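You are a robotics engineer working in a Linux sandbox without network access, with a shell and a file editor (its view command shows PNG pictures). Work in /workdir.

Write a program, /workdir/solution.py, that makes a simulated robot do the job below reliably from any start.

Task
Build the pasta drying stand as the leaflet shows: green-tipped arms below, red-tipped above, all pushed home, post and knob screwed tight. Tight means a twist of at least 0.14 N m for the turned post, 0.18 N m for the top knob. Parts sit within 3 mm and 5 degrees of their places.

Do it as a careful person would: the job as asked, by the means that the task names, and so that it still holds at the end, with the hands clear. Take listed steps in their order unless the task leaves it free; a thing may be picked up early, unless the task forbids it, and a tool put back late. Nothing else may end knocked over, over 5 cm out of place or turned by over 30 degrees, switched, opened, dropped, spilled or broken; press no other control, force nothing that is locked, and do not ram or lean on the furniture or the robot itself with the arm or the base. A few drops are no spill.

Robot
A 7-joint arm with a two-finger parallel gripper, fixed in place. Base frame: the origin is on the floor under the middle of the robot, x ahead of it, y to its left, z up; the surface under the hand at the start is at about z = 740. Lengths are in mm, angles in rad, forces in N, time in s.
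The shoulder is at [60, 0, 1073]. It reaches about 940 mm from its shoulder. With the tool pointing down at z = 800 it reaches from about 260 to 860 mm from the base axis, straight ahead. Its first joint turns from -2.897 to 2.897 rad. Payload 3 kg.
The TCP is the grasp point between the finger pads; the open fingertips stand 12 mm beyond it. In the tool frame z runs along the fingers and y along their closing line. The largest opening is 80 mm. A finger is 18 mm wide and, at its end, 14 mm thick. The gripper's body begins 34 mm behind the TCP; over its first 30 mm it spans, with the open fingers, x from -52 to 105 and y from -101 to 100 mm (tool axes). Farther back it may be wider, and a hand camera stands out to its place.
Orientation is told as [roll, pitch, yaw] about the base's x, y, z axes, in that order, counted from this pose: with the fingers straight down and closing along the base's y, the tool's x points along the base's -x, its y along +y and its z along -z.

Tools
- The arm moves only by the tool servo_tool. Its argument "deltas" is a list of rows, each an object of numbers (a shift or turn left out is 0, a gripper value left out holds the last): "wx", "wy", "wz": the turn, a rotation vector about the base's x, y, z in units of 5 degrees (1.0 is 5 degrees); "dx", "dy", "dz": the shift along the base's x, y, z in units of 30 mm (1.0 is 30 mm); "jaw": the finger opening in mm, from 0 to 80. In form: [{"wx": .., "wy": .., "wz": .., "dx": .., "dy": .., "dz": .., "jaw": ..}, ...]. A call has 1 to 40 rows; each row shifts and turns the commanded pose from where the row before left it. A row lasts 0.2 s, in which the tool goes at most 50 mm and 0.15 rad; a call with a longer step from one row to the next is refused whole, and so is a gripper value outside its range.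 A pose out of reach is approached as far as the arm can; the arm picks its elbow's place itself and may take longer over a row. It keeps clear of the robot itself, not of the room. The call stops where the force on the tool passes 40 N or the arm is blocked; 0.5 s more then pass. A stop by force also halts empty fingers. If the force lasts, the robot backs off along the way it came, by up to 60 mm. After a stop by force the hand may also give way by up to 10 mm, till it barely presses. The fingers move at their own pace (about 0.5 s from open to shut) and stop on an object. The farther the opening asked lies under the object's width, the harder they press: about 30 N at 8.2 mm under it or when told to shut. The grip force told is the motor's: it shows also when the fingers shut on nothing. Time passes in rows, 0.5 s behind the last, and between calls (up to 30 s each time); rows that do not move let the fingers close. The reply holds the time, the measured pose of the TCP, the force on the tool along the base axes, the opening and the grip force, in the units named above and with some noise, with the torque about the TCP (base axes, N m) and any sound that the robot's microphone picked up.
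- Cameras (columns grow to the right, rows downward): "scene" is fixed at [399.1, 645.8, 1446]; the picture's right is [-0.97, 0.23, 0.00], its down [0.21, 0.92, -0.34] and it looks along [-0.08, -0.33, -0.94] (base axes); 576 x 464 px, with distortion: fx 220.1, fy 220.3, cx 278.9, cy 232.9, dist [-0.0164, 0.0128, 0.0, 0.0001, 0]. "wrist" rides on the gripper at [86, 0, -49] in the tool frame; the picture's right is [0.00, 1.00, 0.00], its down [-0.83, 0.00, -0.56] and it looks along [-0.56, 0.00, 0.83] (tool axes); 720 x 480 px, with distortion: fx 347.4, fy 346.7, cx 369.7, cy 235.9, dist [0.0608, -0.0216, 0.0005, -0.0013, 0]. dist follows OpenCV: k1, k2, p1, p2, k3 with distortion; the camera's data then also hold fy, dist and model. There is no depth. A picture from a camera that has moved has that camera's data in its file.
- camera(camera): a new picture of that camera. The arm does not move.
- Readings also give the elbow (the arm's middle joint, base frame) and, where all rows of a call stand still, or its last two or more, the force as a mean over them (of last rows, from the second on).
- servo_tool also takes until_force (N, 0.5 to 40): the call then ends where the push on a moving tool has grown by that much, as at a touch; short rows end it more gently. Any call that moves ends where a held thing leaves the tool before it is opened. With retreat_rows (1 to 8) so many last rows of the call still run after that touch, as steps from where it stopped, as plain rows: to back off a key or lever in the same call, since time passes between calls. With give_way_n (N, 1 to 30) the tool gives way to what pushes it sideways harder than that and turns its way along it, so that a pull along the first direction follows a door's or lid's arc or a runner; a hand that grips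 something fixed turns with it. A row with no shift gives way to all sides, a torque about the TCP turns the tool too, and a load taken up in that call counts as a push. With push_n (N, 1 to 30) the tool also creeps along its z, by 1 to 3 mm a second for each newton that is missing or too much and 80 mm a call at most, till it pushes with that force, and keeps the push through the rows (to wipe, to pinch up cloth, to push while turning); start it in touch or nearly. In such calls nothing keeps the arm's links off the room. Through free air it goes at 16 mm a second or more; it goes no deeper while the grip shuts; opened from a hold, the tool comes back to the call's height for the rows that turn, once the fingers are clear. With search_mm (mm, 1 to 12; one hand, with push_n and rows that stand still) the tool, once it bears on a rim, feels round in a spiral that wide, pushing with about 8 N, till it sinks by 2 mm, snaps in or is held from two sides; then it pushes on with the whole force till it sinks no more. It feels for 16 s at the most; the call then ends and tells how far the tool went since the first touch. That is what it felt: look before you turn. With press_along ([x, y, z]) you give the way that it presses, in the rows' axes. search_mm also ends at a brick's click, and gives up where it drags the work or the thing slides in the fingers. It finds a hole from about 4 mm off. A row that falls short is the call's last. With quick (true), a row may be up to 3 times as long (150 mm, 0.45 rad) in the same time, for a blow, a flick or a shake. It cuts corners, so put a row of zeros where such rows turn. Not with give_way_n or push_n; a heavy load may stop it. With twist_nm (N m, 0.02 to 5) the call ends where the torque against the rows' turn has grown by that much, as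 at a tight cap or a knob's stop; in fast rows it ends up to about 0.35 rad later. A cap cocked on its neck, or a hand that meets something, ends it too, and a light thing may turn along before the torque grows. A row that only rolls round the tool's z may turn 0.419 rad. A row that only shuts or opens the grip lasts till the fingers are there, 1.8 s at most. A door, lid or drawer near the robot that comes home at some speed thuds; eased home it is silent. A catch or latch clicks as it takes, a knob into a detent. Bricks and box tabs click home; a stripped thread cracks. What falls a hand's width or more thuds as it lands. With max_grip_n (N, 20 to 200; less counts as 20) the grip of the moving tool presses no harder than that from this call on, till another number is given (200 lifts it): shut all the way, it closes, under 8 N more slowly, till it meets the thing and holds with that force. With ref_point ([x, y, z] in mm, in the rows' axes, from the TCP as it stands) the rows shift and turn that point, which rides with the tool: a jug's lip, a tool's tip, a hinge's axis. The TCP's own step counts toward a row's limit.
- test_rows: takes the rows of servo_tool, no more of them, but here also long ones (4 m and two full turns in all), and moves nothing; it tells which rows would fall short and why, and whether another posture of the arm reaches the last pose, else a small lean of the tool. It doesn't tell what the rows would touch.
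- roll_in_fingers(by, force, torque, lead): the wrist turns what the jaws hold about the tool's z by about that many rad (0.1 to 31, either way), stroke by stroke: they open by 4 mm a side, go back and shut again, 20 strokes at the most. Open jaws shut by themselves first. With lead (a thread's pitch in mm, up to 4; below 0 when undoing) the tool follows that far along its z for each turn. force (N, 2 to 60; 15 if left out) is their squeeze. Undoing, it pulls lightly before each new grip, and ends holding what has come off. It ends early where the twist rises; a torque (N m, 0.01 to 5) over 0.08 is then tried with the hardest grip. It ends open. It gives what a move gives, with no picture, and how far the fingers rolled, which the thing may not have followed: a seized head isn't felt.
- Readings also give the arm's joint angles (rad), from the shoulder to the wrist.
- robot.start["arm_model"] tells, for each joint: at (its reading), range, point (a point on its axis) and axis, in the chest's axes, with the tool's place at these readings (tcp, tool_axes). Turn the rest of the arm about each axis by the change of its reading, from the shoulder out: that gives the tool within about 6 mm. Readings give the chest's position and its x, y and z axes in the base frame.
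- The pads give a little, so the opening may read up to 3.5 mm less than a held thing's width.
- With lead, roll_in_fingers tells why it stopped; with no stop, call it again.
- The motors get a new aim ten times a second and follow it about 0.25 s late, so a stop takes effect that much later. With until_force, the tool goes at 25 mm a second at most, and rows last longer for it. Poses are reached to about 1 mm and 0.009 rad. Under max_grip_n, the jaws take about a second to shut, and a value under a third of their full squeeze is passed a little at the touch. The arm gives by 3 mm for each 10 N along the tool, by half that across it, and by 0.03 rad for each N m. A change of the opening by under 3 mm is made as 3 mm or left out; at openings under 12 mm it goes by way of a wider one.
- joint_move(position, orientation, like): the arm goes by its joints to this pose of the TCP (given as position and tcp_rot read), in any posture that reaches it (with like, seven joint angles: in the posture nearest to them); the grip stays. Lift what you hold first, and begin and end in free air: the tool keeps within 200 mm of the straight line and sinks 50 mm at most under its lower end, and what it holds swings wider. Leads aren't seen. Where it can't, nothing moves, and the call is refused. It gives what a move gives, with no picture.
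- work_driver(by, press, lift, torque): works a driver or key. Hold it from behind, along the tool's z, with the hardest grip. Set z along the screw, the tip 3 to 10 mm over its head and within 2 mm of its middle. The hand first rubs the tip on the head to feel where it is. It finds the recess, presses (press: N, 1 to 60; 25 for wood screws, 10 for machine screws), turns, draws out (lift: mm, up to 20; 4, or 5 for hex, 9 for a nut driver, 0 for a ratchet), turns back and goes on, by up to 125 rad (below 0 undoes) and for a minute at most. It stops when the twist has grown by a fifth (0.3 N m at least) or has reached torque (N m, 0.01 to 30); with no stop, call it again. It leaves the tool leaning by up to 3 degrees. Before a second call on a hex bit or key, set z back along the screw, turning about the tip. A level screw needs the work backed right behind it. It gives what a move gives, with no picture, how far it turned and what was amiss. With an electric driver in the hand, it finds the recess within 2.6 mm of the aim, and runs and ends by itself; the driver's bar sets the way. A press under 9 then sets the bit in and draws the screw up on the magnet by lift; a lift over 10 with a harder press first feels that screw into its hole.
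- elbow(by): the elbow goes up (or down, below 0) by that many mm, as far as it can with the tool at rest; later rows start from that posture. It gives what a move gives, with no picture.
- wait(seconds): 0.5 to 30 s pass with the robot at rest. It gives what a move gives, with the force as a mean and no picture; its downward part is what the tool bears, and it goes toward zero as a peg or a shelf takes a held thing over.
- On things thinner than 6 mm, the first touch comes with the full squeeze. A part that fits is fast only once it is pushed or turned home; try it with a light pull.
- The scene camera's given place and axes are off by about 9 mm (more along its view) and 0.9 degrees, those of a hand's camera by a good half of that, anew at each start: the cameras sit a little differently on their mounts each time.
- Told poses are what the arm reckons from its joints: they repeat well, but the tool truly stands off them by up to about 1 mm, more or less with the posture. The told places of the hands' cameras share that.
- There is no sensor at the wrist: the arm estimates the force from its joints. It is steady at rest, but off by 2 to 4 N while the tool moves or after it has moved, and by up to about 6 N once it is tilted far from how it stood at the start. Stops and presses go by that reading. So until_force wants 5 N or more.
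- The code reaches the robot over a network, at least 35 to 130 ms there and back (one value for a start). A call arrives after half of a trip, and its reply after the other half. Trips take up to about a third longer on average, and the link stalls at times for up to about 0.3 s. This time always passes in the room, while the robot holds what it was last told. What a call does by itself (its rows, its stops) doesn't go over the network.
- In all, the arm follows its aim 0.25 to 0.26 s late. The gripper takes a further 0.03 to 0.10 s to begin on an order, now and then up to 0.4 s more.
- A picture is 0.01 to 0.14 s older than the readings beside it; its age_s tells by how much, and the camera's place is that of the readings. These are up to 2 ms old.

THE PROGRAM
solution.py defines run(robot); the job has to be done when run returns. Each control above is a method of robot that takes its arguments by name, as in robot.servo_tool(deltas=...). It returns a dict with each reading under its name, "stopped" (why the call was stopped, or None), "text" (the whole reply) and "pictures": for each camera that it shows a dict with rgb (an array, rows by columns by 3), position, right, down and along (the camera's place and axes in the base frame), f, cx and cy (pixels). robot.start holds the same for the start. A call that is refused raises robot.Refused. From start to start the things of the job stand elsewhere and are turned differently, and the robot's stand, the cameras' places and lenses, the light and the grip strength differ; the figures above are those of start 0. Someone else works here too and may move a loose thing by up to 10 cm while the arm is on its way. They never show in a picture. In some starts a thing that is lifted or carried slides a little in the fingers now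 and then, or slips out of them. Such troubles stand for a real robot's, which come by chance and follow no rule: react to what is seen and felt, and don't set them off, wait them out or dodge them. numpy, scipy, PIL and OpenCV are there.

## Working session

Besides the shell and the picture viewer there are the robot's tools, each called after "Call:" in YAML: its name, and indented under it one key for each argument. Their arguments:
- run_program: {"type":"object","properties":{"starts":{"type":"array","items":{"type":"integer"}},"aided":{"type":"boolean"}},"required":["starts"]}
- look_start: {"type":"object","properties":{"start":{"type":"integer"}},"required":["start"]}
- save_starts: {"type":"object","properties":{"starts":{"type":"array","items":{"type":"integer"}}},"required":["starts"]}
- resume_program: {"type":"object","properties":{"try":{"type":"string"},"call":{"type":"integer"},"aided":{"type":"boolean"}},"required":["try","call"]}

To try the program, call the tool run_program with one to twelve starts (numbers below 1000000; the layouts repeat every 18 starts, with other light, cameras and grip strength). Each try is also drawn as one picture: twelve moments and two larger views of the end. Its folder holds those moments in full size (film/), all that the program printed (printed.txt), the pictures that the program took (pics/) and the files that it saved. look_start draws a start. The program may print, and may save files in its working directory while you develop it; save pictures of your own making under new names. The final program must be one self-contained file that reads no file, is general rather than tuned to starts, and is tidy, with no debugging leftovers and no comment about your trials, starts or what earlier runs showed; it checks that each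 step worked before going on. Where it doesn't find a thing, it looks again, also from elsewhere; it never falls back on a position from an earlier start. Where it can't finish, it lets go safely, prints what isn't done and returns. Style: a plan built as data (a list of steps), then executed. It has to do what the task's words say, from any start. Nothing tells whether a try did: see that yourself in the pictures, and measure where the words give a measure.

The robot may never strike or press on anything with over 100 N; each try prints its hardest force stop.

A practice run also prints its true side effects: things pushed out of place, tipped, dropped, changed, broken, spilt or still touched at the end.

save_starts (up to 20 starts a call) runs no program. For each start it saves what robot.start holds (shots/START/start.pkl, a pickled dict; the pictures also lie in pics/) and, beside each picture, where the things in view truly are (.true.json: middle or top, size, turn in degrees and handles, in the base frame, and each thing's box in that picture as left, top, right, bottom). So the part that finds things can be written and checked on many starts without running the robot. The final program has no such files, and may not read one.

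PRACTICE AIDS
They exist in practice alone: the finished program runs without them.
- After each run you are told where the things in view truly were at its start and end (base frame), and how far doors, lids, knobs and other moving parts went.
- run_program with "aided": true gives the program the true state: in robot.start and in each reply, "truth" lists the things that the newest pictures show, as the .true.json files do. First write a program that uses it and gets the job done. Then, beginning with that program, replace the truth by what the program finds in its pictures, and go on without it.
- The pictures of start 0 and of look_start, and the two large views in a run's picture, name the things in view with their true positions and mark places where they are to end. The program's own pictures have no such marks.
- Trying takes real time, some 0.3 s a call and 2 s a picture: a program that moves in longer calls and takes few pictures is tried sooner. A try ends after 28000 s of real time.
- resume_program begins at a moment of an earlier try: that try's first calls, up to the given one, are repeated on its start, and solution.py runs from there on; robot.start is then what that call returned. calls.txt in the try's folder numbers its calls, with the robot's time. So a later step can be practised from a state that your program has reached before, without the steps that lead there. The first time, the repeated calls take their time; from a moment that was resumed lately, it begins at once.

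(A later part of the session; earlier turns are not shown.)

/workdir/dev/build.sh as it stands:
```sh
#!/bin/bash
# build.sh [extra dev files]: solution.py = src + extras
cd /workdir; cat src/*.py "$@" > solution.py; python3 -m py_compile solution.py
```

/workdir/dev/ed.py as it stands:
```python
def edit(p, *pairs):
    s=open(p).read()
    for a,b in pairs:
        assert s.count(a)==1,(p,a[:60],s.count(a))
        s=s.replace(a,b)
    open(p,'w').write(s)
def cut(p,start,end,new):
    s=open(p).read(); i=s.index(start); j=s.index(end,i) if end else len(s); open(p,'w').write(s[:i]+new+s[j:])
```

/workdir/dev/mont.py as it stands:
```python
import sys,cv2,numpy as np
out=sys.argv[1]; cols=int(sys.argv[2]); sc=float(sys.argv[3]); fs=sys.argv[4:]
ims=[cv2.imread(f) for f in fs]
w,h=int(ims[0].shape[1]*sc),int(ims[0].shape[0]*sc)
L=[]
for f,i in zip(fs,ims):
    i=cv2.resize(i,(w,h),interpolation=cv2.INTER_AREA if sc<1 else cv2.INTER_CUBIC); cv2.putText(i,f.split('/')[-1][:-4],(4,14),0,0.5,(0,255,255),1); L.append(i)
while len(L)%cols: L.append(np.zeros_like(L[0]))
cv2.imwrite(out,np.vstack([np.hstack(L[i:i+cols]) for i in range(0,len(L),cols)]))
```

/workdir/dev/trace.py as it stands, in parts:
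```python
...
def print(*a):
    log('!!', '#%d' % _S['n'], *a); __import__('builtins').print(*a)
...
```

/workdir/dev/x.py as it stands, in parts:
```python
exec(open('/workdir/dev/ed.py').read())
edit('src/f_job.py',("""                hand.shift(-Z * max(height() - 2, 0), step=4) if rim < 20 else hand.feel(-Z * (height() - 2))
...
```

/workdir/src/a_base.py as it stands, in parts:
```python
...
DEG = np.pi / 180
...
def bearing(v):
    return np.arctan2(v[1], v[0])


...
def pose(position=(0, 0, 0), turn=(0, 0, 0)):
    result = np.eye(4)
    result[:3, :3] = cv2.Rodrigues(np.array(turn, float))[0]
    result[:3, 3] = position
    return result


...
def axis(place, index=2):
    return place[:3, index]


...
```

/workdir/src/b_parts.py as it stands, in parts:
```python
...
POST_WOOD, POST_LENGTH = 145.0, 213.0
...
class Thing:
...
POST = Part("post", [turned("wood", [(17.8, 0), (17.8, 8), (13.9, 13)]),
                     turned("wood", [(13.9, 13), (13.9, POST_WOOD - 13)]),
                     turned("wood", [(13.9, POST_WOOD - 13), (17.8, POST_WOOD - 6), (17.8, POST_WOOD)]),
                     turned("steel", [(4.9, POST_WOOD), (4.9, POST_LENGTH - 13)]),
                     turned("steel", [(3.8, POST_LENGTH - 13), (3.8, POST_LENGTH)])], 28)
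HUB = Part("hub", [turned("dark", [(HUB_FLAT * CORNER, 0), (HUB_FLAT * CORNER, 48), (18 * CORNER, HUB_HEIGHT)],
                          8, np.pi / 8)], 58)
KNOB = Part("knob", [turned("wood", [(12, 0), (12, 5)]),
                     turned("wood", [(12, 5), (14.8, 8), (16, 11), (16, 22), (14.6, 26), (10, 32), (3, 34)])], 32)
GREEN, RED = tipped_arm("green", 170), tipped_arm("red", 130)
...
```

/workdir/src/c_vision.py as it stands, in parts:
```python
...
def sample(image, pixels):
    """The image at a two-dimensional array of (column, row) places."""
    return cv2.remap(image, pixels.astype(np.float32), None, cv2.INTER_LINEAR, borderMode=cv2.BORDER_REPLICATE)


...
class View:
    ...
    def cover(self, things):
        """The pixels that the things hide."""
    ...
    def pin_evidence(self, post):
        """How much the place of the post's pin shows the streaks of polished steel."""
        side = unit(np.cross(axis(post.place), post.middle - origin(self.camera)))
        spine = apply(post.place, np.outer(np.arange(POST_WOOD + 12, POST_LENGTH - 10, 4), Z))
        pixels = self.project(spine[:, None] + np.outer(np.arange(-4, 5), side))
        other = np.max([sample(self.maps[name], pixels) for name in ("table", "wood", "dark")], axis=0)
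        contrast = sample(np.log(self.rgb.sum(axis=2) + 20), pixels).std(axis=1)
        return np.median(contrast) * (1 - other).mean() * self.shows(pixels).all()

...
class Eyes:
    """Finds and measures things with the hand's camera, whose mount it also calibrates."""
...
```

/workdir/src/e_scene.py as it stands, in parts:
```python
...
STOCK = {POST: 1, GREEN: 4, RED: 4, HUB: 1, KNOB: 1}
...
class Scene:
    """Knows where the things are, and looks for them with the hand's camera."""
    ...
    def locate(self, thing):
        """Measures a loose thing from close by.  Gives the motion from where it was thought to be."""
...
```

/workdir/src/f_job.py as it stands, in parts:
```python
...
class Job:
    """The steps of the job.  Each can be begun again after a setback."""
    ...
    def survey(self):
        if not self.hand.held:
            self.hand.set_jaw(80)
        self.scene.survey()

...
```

View /workdir/dev/pin413.png

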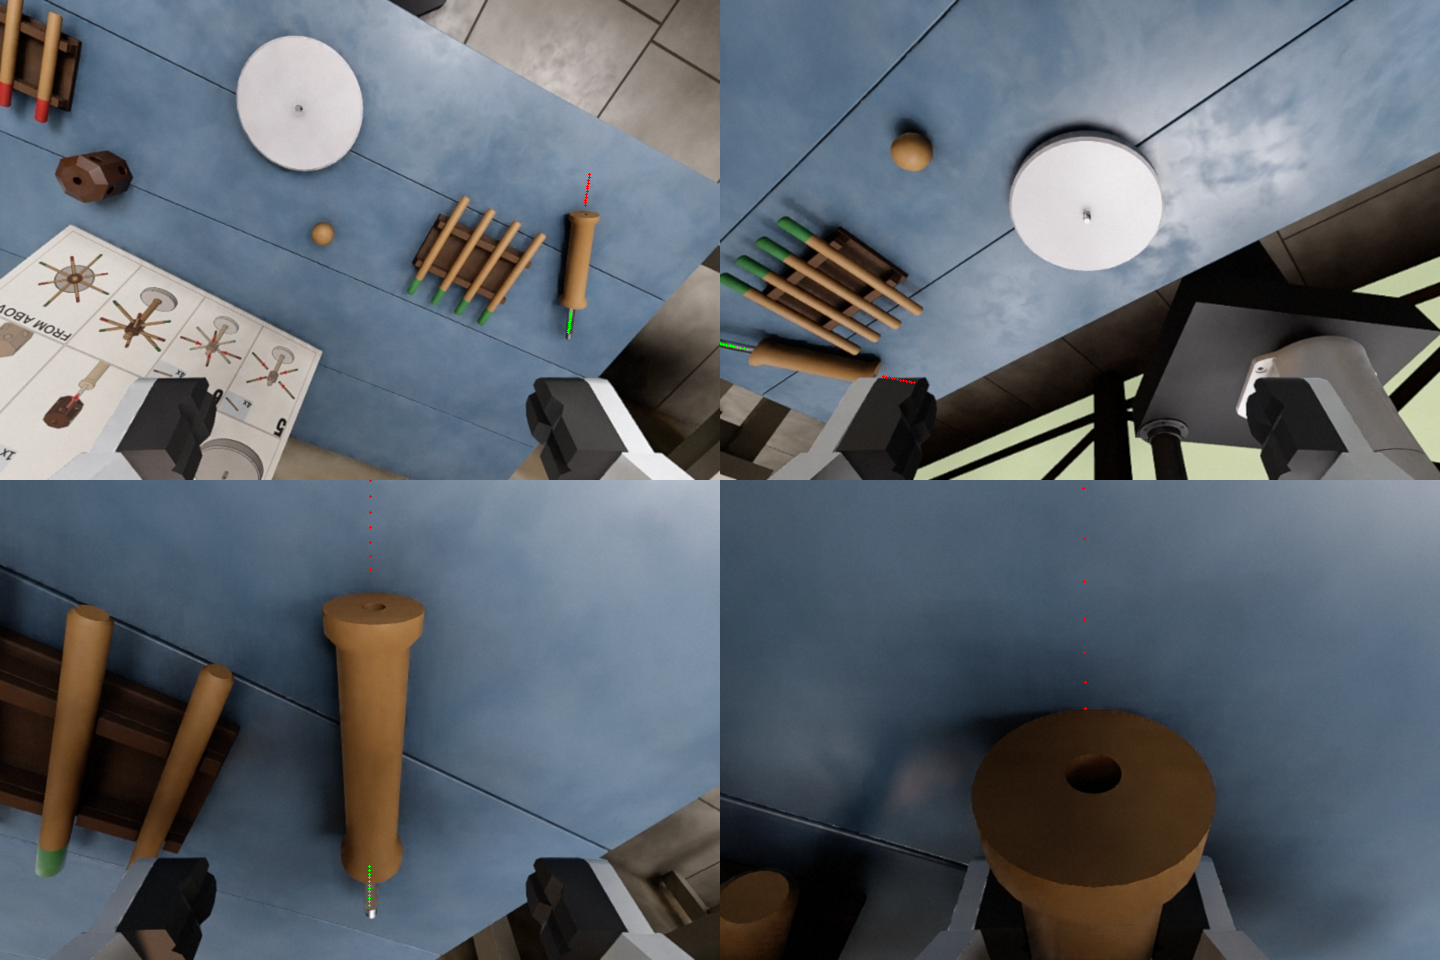

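```bash
cd /workdir; cat > /tmp/e.py <<'EOF'
exec(open('/workdir/dev/ed.py').read())
edit('/workdir/src/c_vision.py',
('''        other = np.max([sample(self.maps[name], pixels) for name in ("table", "wood", "dark")], axis=0)
''',
'''        others = [self.maps["table"], self.maps["wood"], self.maps["dark"], self.cover(self.hand_things)]
        other = np.max([sample(values, pixels) for values in others], axis=0)
'''))
EOF
python3 /tmp/e.py
cat > dev/t_pin.py <<'EOF'
import sys, json, glob, pickle, types
exec(''.join(open(f).read() for f in sorted(glob.glob('/workdir/src/*.py'))))
from PIL import Image
def load(f):
    d = json.load(open(f[:-4] + '.json')); d['rgb'] = np.array(Image.open(f).convert('RGB')); return d
Scene.visit = lambda *a: 0
for k in (GREEN, RED, HUB, KNOB): del STOCK[k]
_lk = Eyes.look
for run_dir in sys.argv[1:]:
    start = int(run_dir.split('start')[1]); files = sorted(glob.glob(f'{run_dir}/pics/*_wrist.png'), key=lambda f: int(f.split('/')[-1].split('_')[0]))
    if len(files) < 14: continue
    st = dict(pickle.load(open(f'/workdir/shots/{start%18}/start.pkl', 'rb')), stopped=None)
    true = [t for t in json.load(open(f'/workdir/shots/{start%18}/pics/000_scene.true.json')) if 'post' in t['name']] if 0 else None
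    pics = iter(files[1:]); V = []
    def lk(self): V.append(_lk(self)); return V[-1]
    Eyes.look = lk
    robot = types.SimpleNamespace(start=st, Refused=KeyError, camera=lambda camera: dict(pictures=dict(wrist=load(next(pics)))))
    job = Job(robot); job.scene.survey(); p = job.scene.loose[0]
    flip = lambda p: Thing(POST, p.place @ pose(Z * POST_WOOD, X * np.pi))
    votes = [round(float(sum(v.pin_evidence(w) for v in V)), 3) for w in (p, flip(p))]
    try: job.scene.locate(p); close = [round(float(V[-1].pin_evidence(w)), 3) for w in (p, flip(p))]
    except Setback: close = 'moved'
    print(start, start % 18, 'yaw %4.0f' % (bearing(axis(p.place)) / DEG), 'votes', votes, 'close', close, 'pin along tool x %.1f' % (axis(p.place) @ axis(V[-1].tool, 0)), flush=True)
EOF
(timeout 560 python3 dev/t_pin.py runs/05[234]_start* > /tmp/p1.txt 2>&1 &  timeout 560 python3 dev/t_pin.py runs/04[67]_start* runs/051_start* > /tmp/p2.txt 2>&1; wait); cat /tmp/p1.txt /tmp/p2.txt
```

```text
406 10 yaw -132 votes [1.485, 0.002] close [0.0, 0.002] pin along tool x 1.0
407 11 yaw -162 votes [1.092, 0.003] close [0.0, 0.001] pin along tool x 1.0
408 12 yaw  147 votes [0.688, 0.066] close [0.0, 0.012] pin along tool x 1.0
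409 13 yaw -122 votes [0.854, 0.002] close [0.0, 0.0] pin along tool x 1.0
410 14 yaw   -1 votes [0.58, 0.001] close [0.0, 0.0] pin along tool x 1.0
411 15 yaw   56 votes [0.878, 0.025] close [0.0, 0.011] pin along tool x 1.0
412 16 yaw -135 votes [2.0, 0.001] close [0.0, 0.0] pin along tool x 1.0
413 17 yaw   75 votes [0.176, 0.0] close [0.014, 0.0] pin along tool x -1.0
414 0 yaw -155 votes [1.012, 0.004] close [0.0, 0.001] pin along tool x 1.0
415 1 yaw  -60 votes [1.309, 0.001] close [0.0, 0.001] pin along tool x 1.0
416 2 yaw    4 votes [1.955, 0.018] close [0.0, 0.003] pin along tool x 1.0
417 3 yaw  -85 votes [0.904, 0.006] close [0.0, 0.001] pin along tool x 1.0
418 4 yaw -129 votes [1.406, 0.047] close [0.0, 0.016] pin along tool x 1.0
419 5 yaw   27 votes [1.224, 0.001] close [0.0, 0.001] pin along tool x 1.0
420 6 yaw  -86 votes [1.834, 0.102] close [0.0, 0.012] pin along tool x 1.0
421 7 yaw   67 votes [0.407, 0.003] close [0.0, 0.001] pin along tool x 1.0
422 8 yaw  179 votes [1.248, 0.0] close [0.0, 0.001] pin along tool x 1.0
423 9 yaw  -10 votes [0.999, 0.001] close [0.0, 0.003] pin along tool x 1.0
300 12 yaw  148 votes [0.339, 0.065] close [0.0, 0.016] pin along tool x 1.0
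301 13 yaw -123 votes [0.881, 0.001] close [0.0, 0.0] pin along tool x 1.0
302 14 yaw   -1 votes [0.598, 0.001] close [0.0, 0.001] pin along tool x 1.0
303 15 yaw   56 votes [0.621, 0.065] close [0.0, 0.013] pin along tool x 1.0
304 16 yaw -135 votes [1.77, 0.002] close [0.0, 0.001] pin along tool x 1.0
305 17 yaw   76 votes [0.112, 0.0] close [0.0, 0.0] pin along tool x 1.0
305 17 yaw   76 votes [0.174, 0.0] close [0.0, 0.0] pin along tool x 1.0
308 2 yaw    4 votes [1.879, 0.01] close [0.0, 0.008] pin along tool x 1.0
313 7 yaw   67 votes [0.456, 0.001] close [0.0, 0.001] pin along tool x 1.0
316 10 yaw -132 votes [1.143, 0.004] close [0.0, 0.0] pin along tool x 1.0
318 12 yaw  147 votes [0.477, 0.052] close [0.0, 0.016] pin along tool x 1.0
322 16 yaw -135 votes [2.704, 0.001] close [0.0, 0.0] pin along tool x 1.0
324 0 yaw -155 votes [0.373, 0.002] close [0.0, 0.0] pin along tool x 1.0
325 1 yaw  -60 votes [1.072, 0.0] close [0.0, 0.0] pin along tool x 1.0
327 3 yaw  -85 votes [1.29, 0.016] close moved pin along tool x 1.0
328 4 yaw -129 votes [0.995, 0.072] close [0.0, 0.02] pin along tool x 1.0
329 5 yaw   27 votes [1.202, 0.001] close [0.0, 0.001] pin along tool x 1.0
330 6 yaw  -86 votes [1.421, 0.098] close [0.0, 0.021] pin along tool x 1.0
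332 8 yaw  179 votes [1.071, 0.003] close [0.0, 0.001] pin along tool x 1.0
333 9 yaw  -10 votes [0.767, 0.001] close [0.0, 0.003] pin along tool x 1.0
338 14 yaw   -1 votes [0.661, 0.0] close [0.0, 0.002] pin along tool x 1.0
```

```bash
cd /workdir; dev/build.sh; diff solution.py bak/solution_052.py; awk 'length>120' solution.py | wc -l; cp -r src bak/src_055; cp solution.py bak/solution_055.py; awk '$2>255 && $2<345' runs/052_start408/calls.txt | tr '\n' ';'; echo; ls runs/052_start408/pics/*wrist.png | xargs -n1 basename | sed -n 18,48p | tr '\n' ' '; echo; grep -n camera runs/052_start408/calls.txt | sed -n 17,47p | cut -d: -f2 | tr '\n' ';'
```

```text
337,338c337
<         others = [self.maps["table"], self.maps["wood"], self.maps["dark"], self.cover(self.hand_things)]
<         other = np.max([sample(values, pixels) for values in others], axis=0)
---
>         other = np.max([sample(self.maps[name], pixels) for name in ("table", "wood", "dark")], axis=0)
0
91 255.4 s servo_tool;92 256.1 s servo_tool;93 256.9 s servo_tool;94 257.6 s servo_tool;95 259.1 s servo_tool;96 260.1 s servo_tool;97 260.8 s servo_tool;98 261.8 s servo_tool;99 262.7 s servo_tool;100 263.6 s servo_tool;101 264.6 s servo_tool;102 265.5 s servo_tool;103 266.5 s servo_tool;104 267.9 s servo_tool;105 269.4 s servo_tool;106 270.9 s servo_tool;107 271.9 s servo_tool;108 272.6 s servo_tool;109 273.6 s servo_tool;110 274.5 s servo_tool;111 275.5 s servo_tool;112 276.4 s servo_tool;113 277.4 s servo_tool;114 278.7 s servo_tool;115 279.5 s servo_tool;116 280.9 s servo_tool;117 284.3 s joint_move;118 284.4 s camera;119 287.5 s joint_move;120 287.6 s camera;121 290.7 s joint_move;122 290.7 s camera;123 293.9 s joint_move;124 294.0 s camera;125 295.1 s servo_tool;126 298.4 s servo_tool;127 299.1 s servo_tool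;128 299.9 s servo_tool;129 300.6 s servo_tool;130 301.4 s servo_tool;131 302.1 s servo_tool;132 302.9 s servo_tool;133 304.4 s servo_tool;134 305.6 s servo_tool;135 306.7 s servo_tool;136 307.4 s servo_tool;137 308.2 s servo_tool;138 309.2 s servo_tool;139 312.7 s joint_move;140 312.8 s camera;141 314.4 s joint_move;142 314.5 s camera;143 316.9 s joint_move;144 316.9 s camera;145 319.1 s joint_move;146 321.8 s joint_move;147 321.8 s camera;148 325.7 s joint_move;149 325.7 s camera;150 328.9 s joint_move;151 328.9 s camera;152 332.0 s joint_move;153 332.1 s camera;154 340.3 s joint_move;155 340.4 s camera;156 342.9 s joint_move;157 343.0 s camera;
074_wrist.png 096_wrist.png 098_wrist.png 101_wrist.png 106_wrist.png 139_wrist.png 142_wrist.png 144_wrist.png 146_wrist.png 163_wrist.png 165_wrist.png 167_wrist.png 171_wrist.png 173_wrist.png 175_wrist.png 177_wrist.png 180_wrist.png 182_wrist.png 184_wrist.png 186_wrist.png 199_wrist.png 210_wrist.png 212_wrist.png 214_wrist.png 216_wrist.png 232_wrist.png 243_wrist.png 245_wrist.png 247_wrist.png 249_wrist.png 267_wrist.png 
61 101.8 s camera;78 236.4 s camera;80 239.6 s camera;82 242.8 s camera;87 249.5 s camera;118 284.4 s camera;120 287.6 s camera;122 290.7 s camera;124 294.0 s camera;140 312.8 s camera;142 314.5 s camera;144 316.9 s camera;147 321.8 s camera;149 325.7 s camera;151 328.9 s camera;153 332.1 s camera;155 340.4 s camera;157 343.0 s camera;159 345.6 s camera;161 349.0 s camera;173 365.0 s camera;183 382.2 s camera;185 385.4 s camera;187 388.6 s camera;189 392.9 s camera;204 411.1 s camera;214 426.9 s camera;216 430.1 s camera;218 433.2 s camera;220 437.5 s camera;234 634.1 s camera;
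```

```bash
cd /workdir; p=runs/052_start408/pics; python3 dev/mont.py dev/m408.png 2 0.7 $p/144_wrist.png $p/146_wrist.png $p/163_wrist.png $p/186_wrist.png
```

```text
(no output)
```

View /workdir/dev/m408.png

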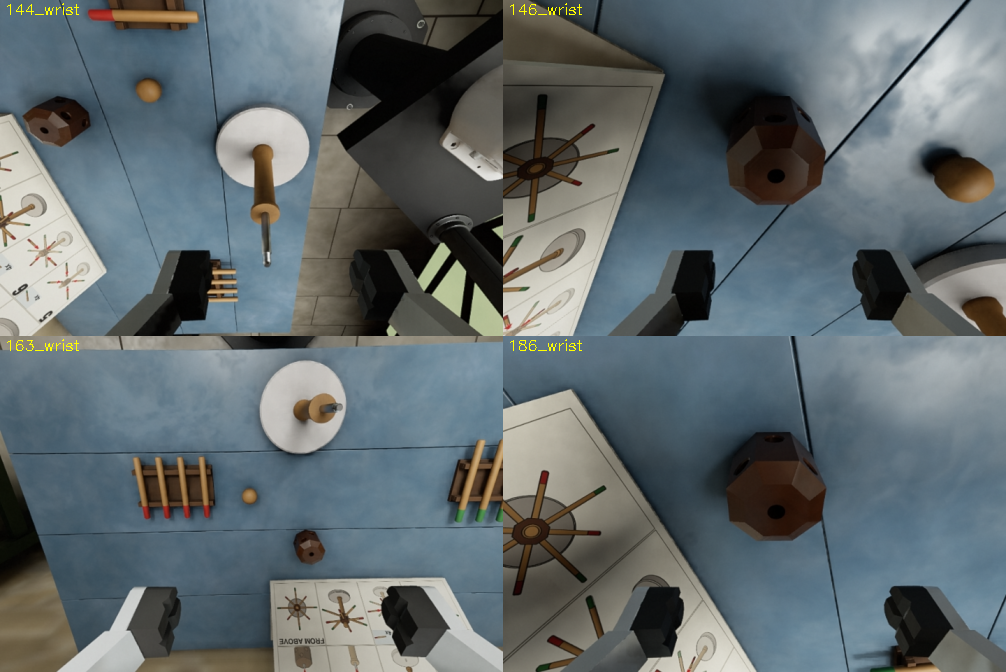

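Call:
run_program:
  starts: [431,424,426,432,434,436]
  aided: false

```text
start 431: the program ran to its end; ended at 1281 s after 640 calls; force stops 0; side effects: none; picture: runs/055_start431/film.png
truly, at the start (base frame, mm): marble foot middle [288.0, 380.0, 758.0], turned -90.0 degrees; arm hub middle [575.0, 372.0, 768.0], turned -98.0 degrees; long green-tipped arm middle [86.0, 713.0, 764.0], turned -45.0 degrees; long green-tipped arm middle [116.0, 683.0, 764.0], turned -45.0 degrees; long green-tipped arm middle [146.0, 653.0, 764.0], turned -45.0 degrees; long green-tipped arm middle [175.0, 624.0, 764.0], turned -45.0 degrees; short red-tipped arm middle [553.0, 246.0, 764.0], turned -45.0 degrees; short red-tipped arm middle [583.0, 216.0, 764.0], turned -45.0 degrees; short red-tipped arm middle [612.0, 187.0, 764.0], turned -45.0 degrees; short red-tipped arm middle [642.0, 157.0, 764.0], turned -45.0 degrees; turned post middle [-9.0, 748.0, 758.0], turned 76.0 degrees; top knob middle [326.0, 549.0, 757.0], turned -126.0 degrees
truly, at the end (base frame, mm): marble foot middle [336.0, 459.0, 758.0], turned -97.0 degrees; arm hub middle [336.0, 459.0, 935.0], turned -82.0 degrees; long green-tipped arm middle [324.0, 550.0, 921.0], turned 7.0 degrees; long green-tipped arm middle [244.0, 446.0, 920.0], turned 98.0 degrees; long green-tipped arm middle [427.0, 472.0, 921.0], turned -81.0 degrees; long green-tipped arm middle [351.0, 366.0, 920.0], turned -171.0 degrees; short red-tipped arm middle [278.0, 503.0, 943.0], turned 52.0 degrees; short red-tipped arm middle [380.0, 517.0, 943.0], turned -37.0 degrees; short red-tipped arm middle [292.0, 401.0, 943.0], turned 143.0 degrees; short red-tipped arm middle [394.0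, 415.0, 943.0], turned -127.0 degrees; turned post middle [336.0, 459.0, 869.0], turned 93.0 degrees; top knob middle [336.0, 459.0, 980.0], turned -120.0 degrees; leaflet middle [615.0, 645.0, 873.0], turned -53.0 degrees
Setback in 'slide the hub onto the pin': the hub is not where it was
The stand is built.

start 424: the program ran to its end; ended at 1205 s after 625 calls; force stops 0; side effects: none; picture: runs/055_start424/film.png
truly, at the start (base frame, mm): marble foot middle [327.0, 364.0, 758.0], turned -35.0 degrees; arm hub middle [382.0, 542.0, 768.0], turned -57.0 degrees; long green-tipped arm middle [121.0, 748.0, 764.0], turned -45.0 degrees; long green-tipped arm middle [151.0, 718.0, 764.0], turned -45.0 degrees; long green-tipped arm middle [181.0, 689.0, 764.0], turned -45.0 degrees; long green-tipped arm middle [211.0, 659.0, 764.0], turned -45.0 degrees; short red-tipped arm middle [588.0, 282.0, 764.0], turned -45.0 degrees; short red-tipped arm middle [618.0, 252.0, 764.0], turned -45.0 degrees; short red-tipped arm middle [648.0, 222.0, 764.0], turned -45.0 degrees; short red-tipped arm middle [677.0, 192.0, 764.0], turned -45.0 degrees; turned post middle [313.0, 588.0, 758.0], turned -132.0 degrees; top knob middle [549.0, 355.0, 757.0], turned 43.0 degrees
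truly, at the end (base frame, mm): marble foot middle [335.0, 451.0, 758.0], turned -29.0 degrees; arm hub middle [335.0, 451.0, 935.0], turned -35.0 degrees; long green-tipped arm middle [259.0, 504.0, 921.0], turned 55.0 degrees; long green-tipped arm middle [388.0, 527.0, 921.0], turned -35.0 degrees; long green-tipped arm middle [282.0, 375.0, 921.0], turned 145.0 degrees; long green-tipped arm middle [411.0, 398.0, 921.0], turned -125.0 degrees; short red-tipped arm middle [323.0, 523.0, 943.0], turned 10.0 degrees; short red-tipped arm middle [264.0, 439.0, 943.0], turned 100.0 degrees; short red-tipped arm middle [407.0, 463.0, 943.0], turned -80.0 degrees; short red-tipped arm middle [348.0, 379.0, 943.0], turned -170.0 degrees; turned post middle [335.0, 451.0, 869.0], turned 104.0 degrees; top knob middle [335.0, 451.0, 980.0], turned 49.0 degrees
Setback in 'push green-tipped arm 1 home': the green-tipped arm slipped out of the fingers
The stand is built.

start 426: the program ran to its end; ended at 1325 s after 700 calls; force stops 0; side effects: none; picture: runs/055_start426/film.png
truly, at the start (base frame, mm): marble foot middle [275.0, 316.0, 758.0], turned 118.0 degrees; arm hub middle [535.0, 495.0, 768.0], turned 31.0 degrees; long green-tipped arm middle [51.0, 748.0, 764.0], turned -45.0 degrees; long green-tipped arm middle [80.0, 718.0, 764.0], turned -45.0 degrees; long green-tipped arm middle [110.0, 689.0, 764.0], turned -45.0 degrees; long green-tipped arm middle [140.0, 659.0, 764.0], turned -45.0 degrees; short red-tipped arm middle [518.0, 282.0, 764.0], turned -45.0 degrees; short red-tipped arm middle [547.0, 252.0, 764.0], turned -45.0 degrees; short red-tipped arm middle [577.0, 222.0, 764.0], turned -45.0 degrees; short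 red-tipped arm middle [607.0, 192.0, 764.0], turned -45.0 degrees; turned post middle [95.0, 452.0, 758.0], turned 147.0 degrees; top knob middle [467.0, 361.0, 757.0], turned 38.0 degrees
truly, at the end (base frame, mm): marble foot middle [299.0, 477.0, 758.0], turned 79.0 degrees; arm hub middle [299.0, 477.0, 935.0], turned 12.0 degrees; long green-tipped arm middle [278.0, 567.0, 922.0], turned 13.0 degrees; long green-tipped arm middle [208.0, 457.0, 921.0], turned 102.0 degrees; long green-tipped arm middle [389.0, 496.0, 922.0], turned -78.0 degrees; long green-tipped arm middle [317.0, 386.0, 922.0], turned -168.0 degrees; short red-tipped arm middle [236.0, 516.0, 943.0], turned 58.0 degrees; short red-tipped arm middle [338.0, 538.0, 943.0], turned -33.0 degrees; short red-tipped arm middle [259.0, 415.0, 943.0], turned 148.0 degrees; short red-tipped arm middle [360.0, 438.0, 943.0], turned -122.0 degrees; turned post middle [299.0, 477.0, 869.0], turned -50.0 degrees; top knob middle [299.0, 477.0, 980.0], turned -14.0 degrees
Setback in 'set the knob on the pin': the knob slipped out of the fingers
Setback in 'make room round the stand': the foot is not where it was
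The stand is built.

start 432: the program ran to its end; ended at 1163 s after 593 calls; force stops 0; side effects: none; picture: runs/055_start432/film.png
truly, at the start (base frame, mm): marble foot middle [301.0, 513.0, 758.0], turned -36.0 degrees; arm hub middle [581.0, 514.0, 768.0], turned -119.0 degrees; long green-tipped arm middle [51.0, 819.0, 764.0], turned -45.0 degrees; long green-tipped arm middle [80.0, 789.0, 764.0], turned -45.0 degrees; long green-tipped arm middle [110.0, 759.0, 764.0], turned -45.0 degrees; long green-tipped arm middle [140.0, 730.0, 764.0], turned -45.0 degrees; short red-tipped arm middle [518.0, 352.0, 764.0], turned -45.0 degrees; short red-tipped arm middle [547.0, 323.0, 764.0], turned -45.0 degrees; short red-tipped arm middle [577.0, 293.0, 764.0], turned -45.0 degrees; short red-tipped arm middle [607.0, 263.0, 764.0], turned -45.0 degrees; turned post middle [117.0, 581.0, 758.0], turned -155.0 degrees; top knob middle [386.0, 687.0, 757.0], turned 18.0 degrees
truly, at the end (base frame, mm): marble foot middle [277.0, 525.0, 758.0], turned -36.0 degrees; arm hub middle [277.0, 525.0, 935.0], turned -118.0 degrees; long green-tipped arm middle [195.0, 568.0, 921.0], turned 62.0 degrees; long green-tipped arm middle [320.0, 607.0, 921.0], turned -27.0 degrees; long green-tipped arm middle [234.0, 443.0, 921.0], turned 153.0 degrees; long green-tipped arm middle [359.0, 482.0, 921.0], turned -117.0 degrees; short red-tipped arm middle [255.0, 594.0, 943.0], turned 18.0 degrees; short red-tipped arm middle [208.0, 503.0, 943.0], turned 107.0 degrees; short red-tipped arm middle [346.0, 546.0, 943.0], turned -73.0 degrees; short red-tipped arm middle [299.0, 455.0, 943.0], turned -163.0 degrees; turned post middle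 [277.0, 525.0, 869.0], turned -49.0 degrees; top knob middle [277.0, 525.0, 980.0], turned -37.0 degrees
The stand is built.

start 434: the program ran to its end; ended at 1316 s after 663 calls; force stops 0; side effects: none; picture: runs/055_start434/film.png
truly, at the start (base frame, mm): marble foot middle [470.0, 500.0, 758.0], turned -43.0 degrees; arm hub middle [393.0, 333.0, 768.0], turned 11.0 degrees; long green-tipped arm middle [51.0, 819.0, 764.0], turned -45.0 degrees; long green-tipped arm middle [80.0, 789.0, 764.0], turned -45.0 degrees; long green-tipped arm middle [110.0, 759.0, 764.0], turned -45.0 degrees; long green-tipped arm middle [140.0, 730.0, 764.0], turned -45.0 degrees; short red-tipped arm middle [518.0, 352.0, 764.0], turned -45.0 degrees; short red-tipped arm middle [547.0, 323.0, 764.0], turned -45.0 degrees; short red-tipped arm middle [577.0, 293.0, 764.0], turned -45.0 degrees; short red-tipped arm middle [607.0, 263.0, 764.0], turned -45.0 degrees; turned post middle [280.0, 413.0, 758.0], turned 4.0 degrees; top knob middle [353.0, 601.0, 757.0], turned -153.0 degrees
truly, at the end (base frame, mm): marble foot middle [295.0, 553.0, 758.0], turned -32.0 degrees; arm hub middle [295.0, 553.0, 935.0], turned 14.0 degrees; long green-tipped arm middle [272.0, 643.0, 921.0], turned 14.0 degrees; long green-tipped arm middle [206.0, 529.0, 920.0], turned 104.0 degrees; long green-tipped arm middle [385.0, 577.0, 920.0], turned -75.0 degrees; long green-tipped arm middle [319.0, 464.0, 920.0], turned -165.0 degrees; short red-tipped arm middle [233.0, 592.0, 943.0], turned 58.0 degrees; short red-tipped arm middle [332.0, 616.0, 943.0], turned -30.0 degrees; short red-tipped arm middle [258.0, 490.0, 943.0], turned 150.0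 degrees; short red-tipped arm middle [358.0, 517.0, 943.0], turned -119.0 degrees; turned post middle [295.0, 553.0, 869.0], turned 171.0 degrees; top knob middle [295.0, 553.0, 980.0], turned -155.0 degrees; leaflet middle [563.0, 700.0, 873.0], turned -45.0 degrees
Setback in 'push green-tipped arm 3 home': the green-tipped arm slipped out of the fingers
Setback in 'push green-tipped arm 3 home': the fingers closed to 0 mm on a thing 12 mm wide
The stand is built.

start 436: the program ran to its end; ended at 1176 s after 582 calls; force stops 0; side effects: none; picture: runs/055_start436/film.png
truly, at the start (base frame, mm): marble foot middle [241.0, 442.0, 758.0], turned -18.0 degrees; arm hub middle [458.0, 430.0, 768.0], turned -33.0 degrees; long green-tipped arm middle [16.0, 783.0, 764.0], turned -45.0 degrees; long green-tipped arm middle [45.0, 754.0, 764.0], turned -45.0 degrees; long green-tipped arm middle [75.0, 724.0, 764.0], turned -45.0 degrees; long green-tipped arm middle [105.0, 694.0, 764.0], turned -45.0 degrees; short red-tipped arm middle [482.0, 317.0, 764.0], turned -45.0 degrees; short red-tipped arm middle [512.0, 287.0, 764.0], turned -45.0 degrees; short red-tipped arm middle [542.0, 257.0, 764.0], turned -45.0 degrees; short red-tipped arm middle [571.0, 228.0, 764.0], turned -45.0 degrees; turned post middle [173.0, 665.0, 758.0], turned -129.0 degrees; top knob middle [629.0, 351.0, 757.0], turned 162.0 degrees
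truly, at the end (base frame, mm): marble foot middle [250.0, 495.0, 758.0], turned -21.0 degrees; arm hub middle [250.0, 495.0, 935.0], turned -29.0 degrees; long green-tipped arm middle [169.0, 541.0, 918.0], turned 60.0 degrees; long green-tipped arm middle [295.0, 575.0, 921.0], turned -30.0 degrees; long green-tipped arm middle [205.0, 414.0, 921.0], turned 151.0 degrees; long green-tipped arm middle [331.0, 450.0, 920.0], turned -119.0 degrees; short red-tipped arm middle [229.0, 565.0, 943.0], turned 16.0 degrees; short red-tipped arm middle [180.0, 474.0, 943.0], turned 106.0 degrees; short red-tipped arm middle [319.0, 517.0, 943.0], turned -72.0 degrees; short red-tipped arm middle [269.0, 424.0, 943.0], turned -164.0 degrees; turned post middle [250.0, 495.0, 869.0], turned 2.0 degrees; top knob middle [250.0, 495.0, 980.0], turned -175.0 degrees
The stand is built.
```

```bash
cd /workdir; for r in 046_start300 047_start318; do sed -n '/== make room/,/== push green-tipped arm 1/p' runs/$r/log.txt | cut -c1-200; done; for r in 052_start408 055_start426; do echo $r; python3 - $r <<'EOF'
import sys,glob,json
r=sys.argv[1]
calls=[l.split() for l in open(f'runs/{r}/calls.txt')]
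files=sorted(glob.glob(f'runs/{r}/pics/*_wrist.json'),key=lambda f:int(f.split('/')[-1][:-11]))[1:]
cams=[c for c in calls if c[3]=='camera']
last=max(int(c[0]) for c in calls if c[3]=='roll_in_fingers')
for c,f in [(c,f) for c,f in zip(cams,files) if int(c[0])>last][:22]:
    print(c[0],c[1],f.split('/')[-1][:-11],[round(v) for v in json.load(open(f))['position']],end=' | ')
print()
EOF
done
```

```text
== make room round the stand #247 t 639.1
   foot #249 {'br': 1.0} shift [-0.5, 0.3] unseen F [0.9, -0.1, 0.0]
   stand 3 {'wo': 0.87, 'br': 1.0, 'da': 0.76} [265.4, 433.1] unseen
   inspect [3.4, 3.5, 3.7] foot None post-foot 0 knob-post 0 hub None
== push green-tipped arm 1 home #265 t 670.9
== make room round the stand #242 t 635.4
   foot #244 {'br': 0.99} shift [-0.3, 0.3] unseen F [0.3, -0.2, -1.3]
   stand 3 {'wo': 0.88, 'da': 0.89, 'br': 1.0} [294.3, 474.6] unseen
   inspect [4.7, 4.0, 4.5] foot None post-foot 0 knob-post 0 hub None
== push green-tipped arm 1 home #260 t 668.2
052_start408
234 634.1 267 [78, 404, 1121] | 236 637.3 269 [192, 193, 1121] | 238 640.4 271 [430, 165, 1121] | 240 643.1 273 [356, 287, 1118] | 272 680.2 306 [78, 405, 1121] | 274 683.4 308 [192, 193, 1122] | 276 686.6 310 [430, 165, 1121] | 278 689.1 312 [348, 273, 1118] | 291 714.8 326 [87, 537, 1122] | 293 717.9 328 [199, 282, 1122] | 295 720.9 330 [468, 349, 1121] | 298 726.8 333 [201, 446, 1249] | 300 728.7 335 [-53, 455, 1249] | 302 732.0 337 [414, 307, 1249] | 304 733.9 340 [521, 77, 1249] | 306 738.5 342 [86, 413, 1122] | 308 741.6 344 [193, 193, 1122] | 310 744.8 346 [437, 172, 1121] | 312 749.4 348 [356, 280, 1118] | 329 776.0 366 [95, 536, 1121] | 331 779.0 368 [203, 281, 1121] | 333 782.1 370 [474, 343, 1122] | 
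055_start426
240 616.4 273 [78, 404, 1121] | 242 619.9 275 [192, 193, 1122] | 244 623.1 277 [430, 165, 1122] | 246 625.5 279 [356, 287, 1118] | 279 663.8 313 [78, 405, 1121] | 281 667.0 315 [192, 193, 1122] | 283 670.2 317 [430, 166, 1121] | 285 672.5 319 [349, 273, 1118] | 298 697.9 333 [87, 536, 1122] | 300 700.9 335 [199, 282, 1122] | 302 704.0 337 [469, 348, 1121] | 305 709.4 340 [202, 447, 1249] | 307 711.4 342 [-52, 454, 1249] | 309 714.1 345 [415, 306, 1249] | 311 715.8 347 [522, 75, 1248] | 313 719.5 349 [85, 446, 1122] | 315 722.6 351 [183, 198, 1122] | 317 725.7 353 [448, 222, 1121] | 319 729.4 355 [360, 324, 1117] | 336 754.8 373 [89, 536, 1122] | 338 757.9 375 [200, 282, 1121] | 340 760.9 377 [471, 348, 1121] | 
```

```bash
cd /workdir; p=runs/055_start426/pics; q=runs/052_start408/pics; python3 dev/mont.py dev/m426.png 3 0.6 $p/317_wrist.png $p/335_wrist.png $p/340_wrist.png $q/310_wrist.png $q/328_wrist.png $q/333_wrist.png; sed -n 285,298p runs/055_start426/calls.txt | tr '\n' ';'; echo; sed -n 278,291p runs/052_start408/calls.txt | tr '\n' ';'; echo; sed -n 312,329p runs/052_start408/calls.txt | tr '\n' ';'; echo; awk '$1>=244 && $1<=256' runs/047_start318/calls.txt | tr '\n' ';'
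```

```text
285 672.5 s camera;286 673.5 s servo_tool;287 676.8 s servo_tool;288 677.6 s servo_tool;289 678.3 s servo_tool;290 680.1 s servo_tool;291 681.0 s servo_tool;292 682.2 s servo_tool;293 688.1 s servo_tool;294 689.3 s servo_tool;295 691.2 s servo_tool;296 692.6 s servo_tool;297 697.8 s joint_move;298 697.9 s camera;
278 689.1 s camera;279 690.1 s servo_tool;280 693.5 s servo_tool;281 694.2 s servo_tool;282 695.0 s servo_tool;283 696.3 s servo_tool;284 697.2 s servo_tool;285 698.5 s servo_tool;286 704.5 s servo_tool;287 705.6 s servo_tool;288 708.1 s servo_tool;289 709.5 s servo_tool;290 714.8 s joint_move;291 714.8 s camera;
312 749.4 s camera;313 750.4 s servo_tool;314 753.8 s servo_tool;315 754.5 s servo_tool;316 755.2 s servo_tool;317 756.0 s servo_tool;318 756.7 s servo_tool;319 757.5 s servo_tool;320 758.2 s servo_tool;321 759.8 s servo_tool;322 760.5 s servo_tool;323 761.6 s servo_tool;324 767.4 s servo_tool;325 768.5 s servo_tool;326 769.5 s servo_tool;327 770.8 s servo_tool;328 775.9 s joint_move;329 776.0 s camera;
244 638.0 s camera;245 639.1 s servo_tool;246 642.5 s servo_tool;247 643.3 s servo_tool;248 644.7 s servo_tool;249 645.7 s servo_tool;250 646.9 s servo_tool;251 653.0 s servo_tool;252 654.2 s servo_tool;253 655.2 s servo_tool;254 656.6 s servo_tool;255 661.9 s joint_move;256 662.0 s camera;
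```

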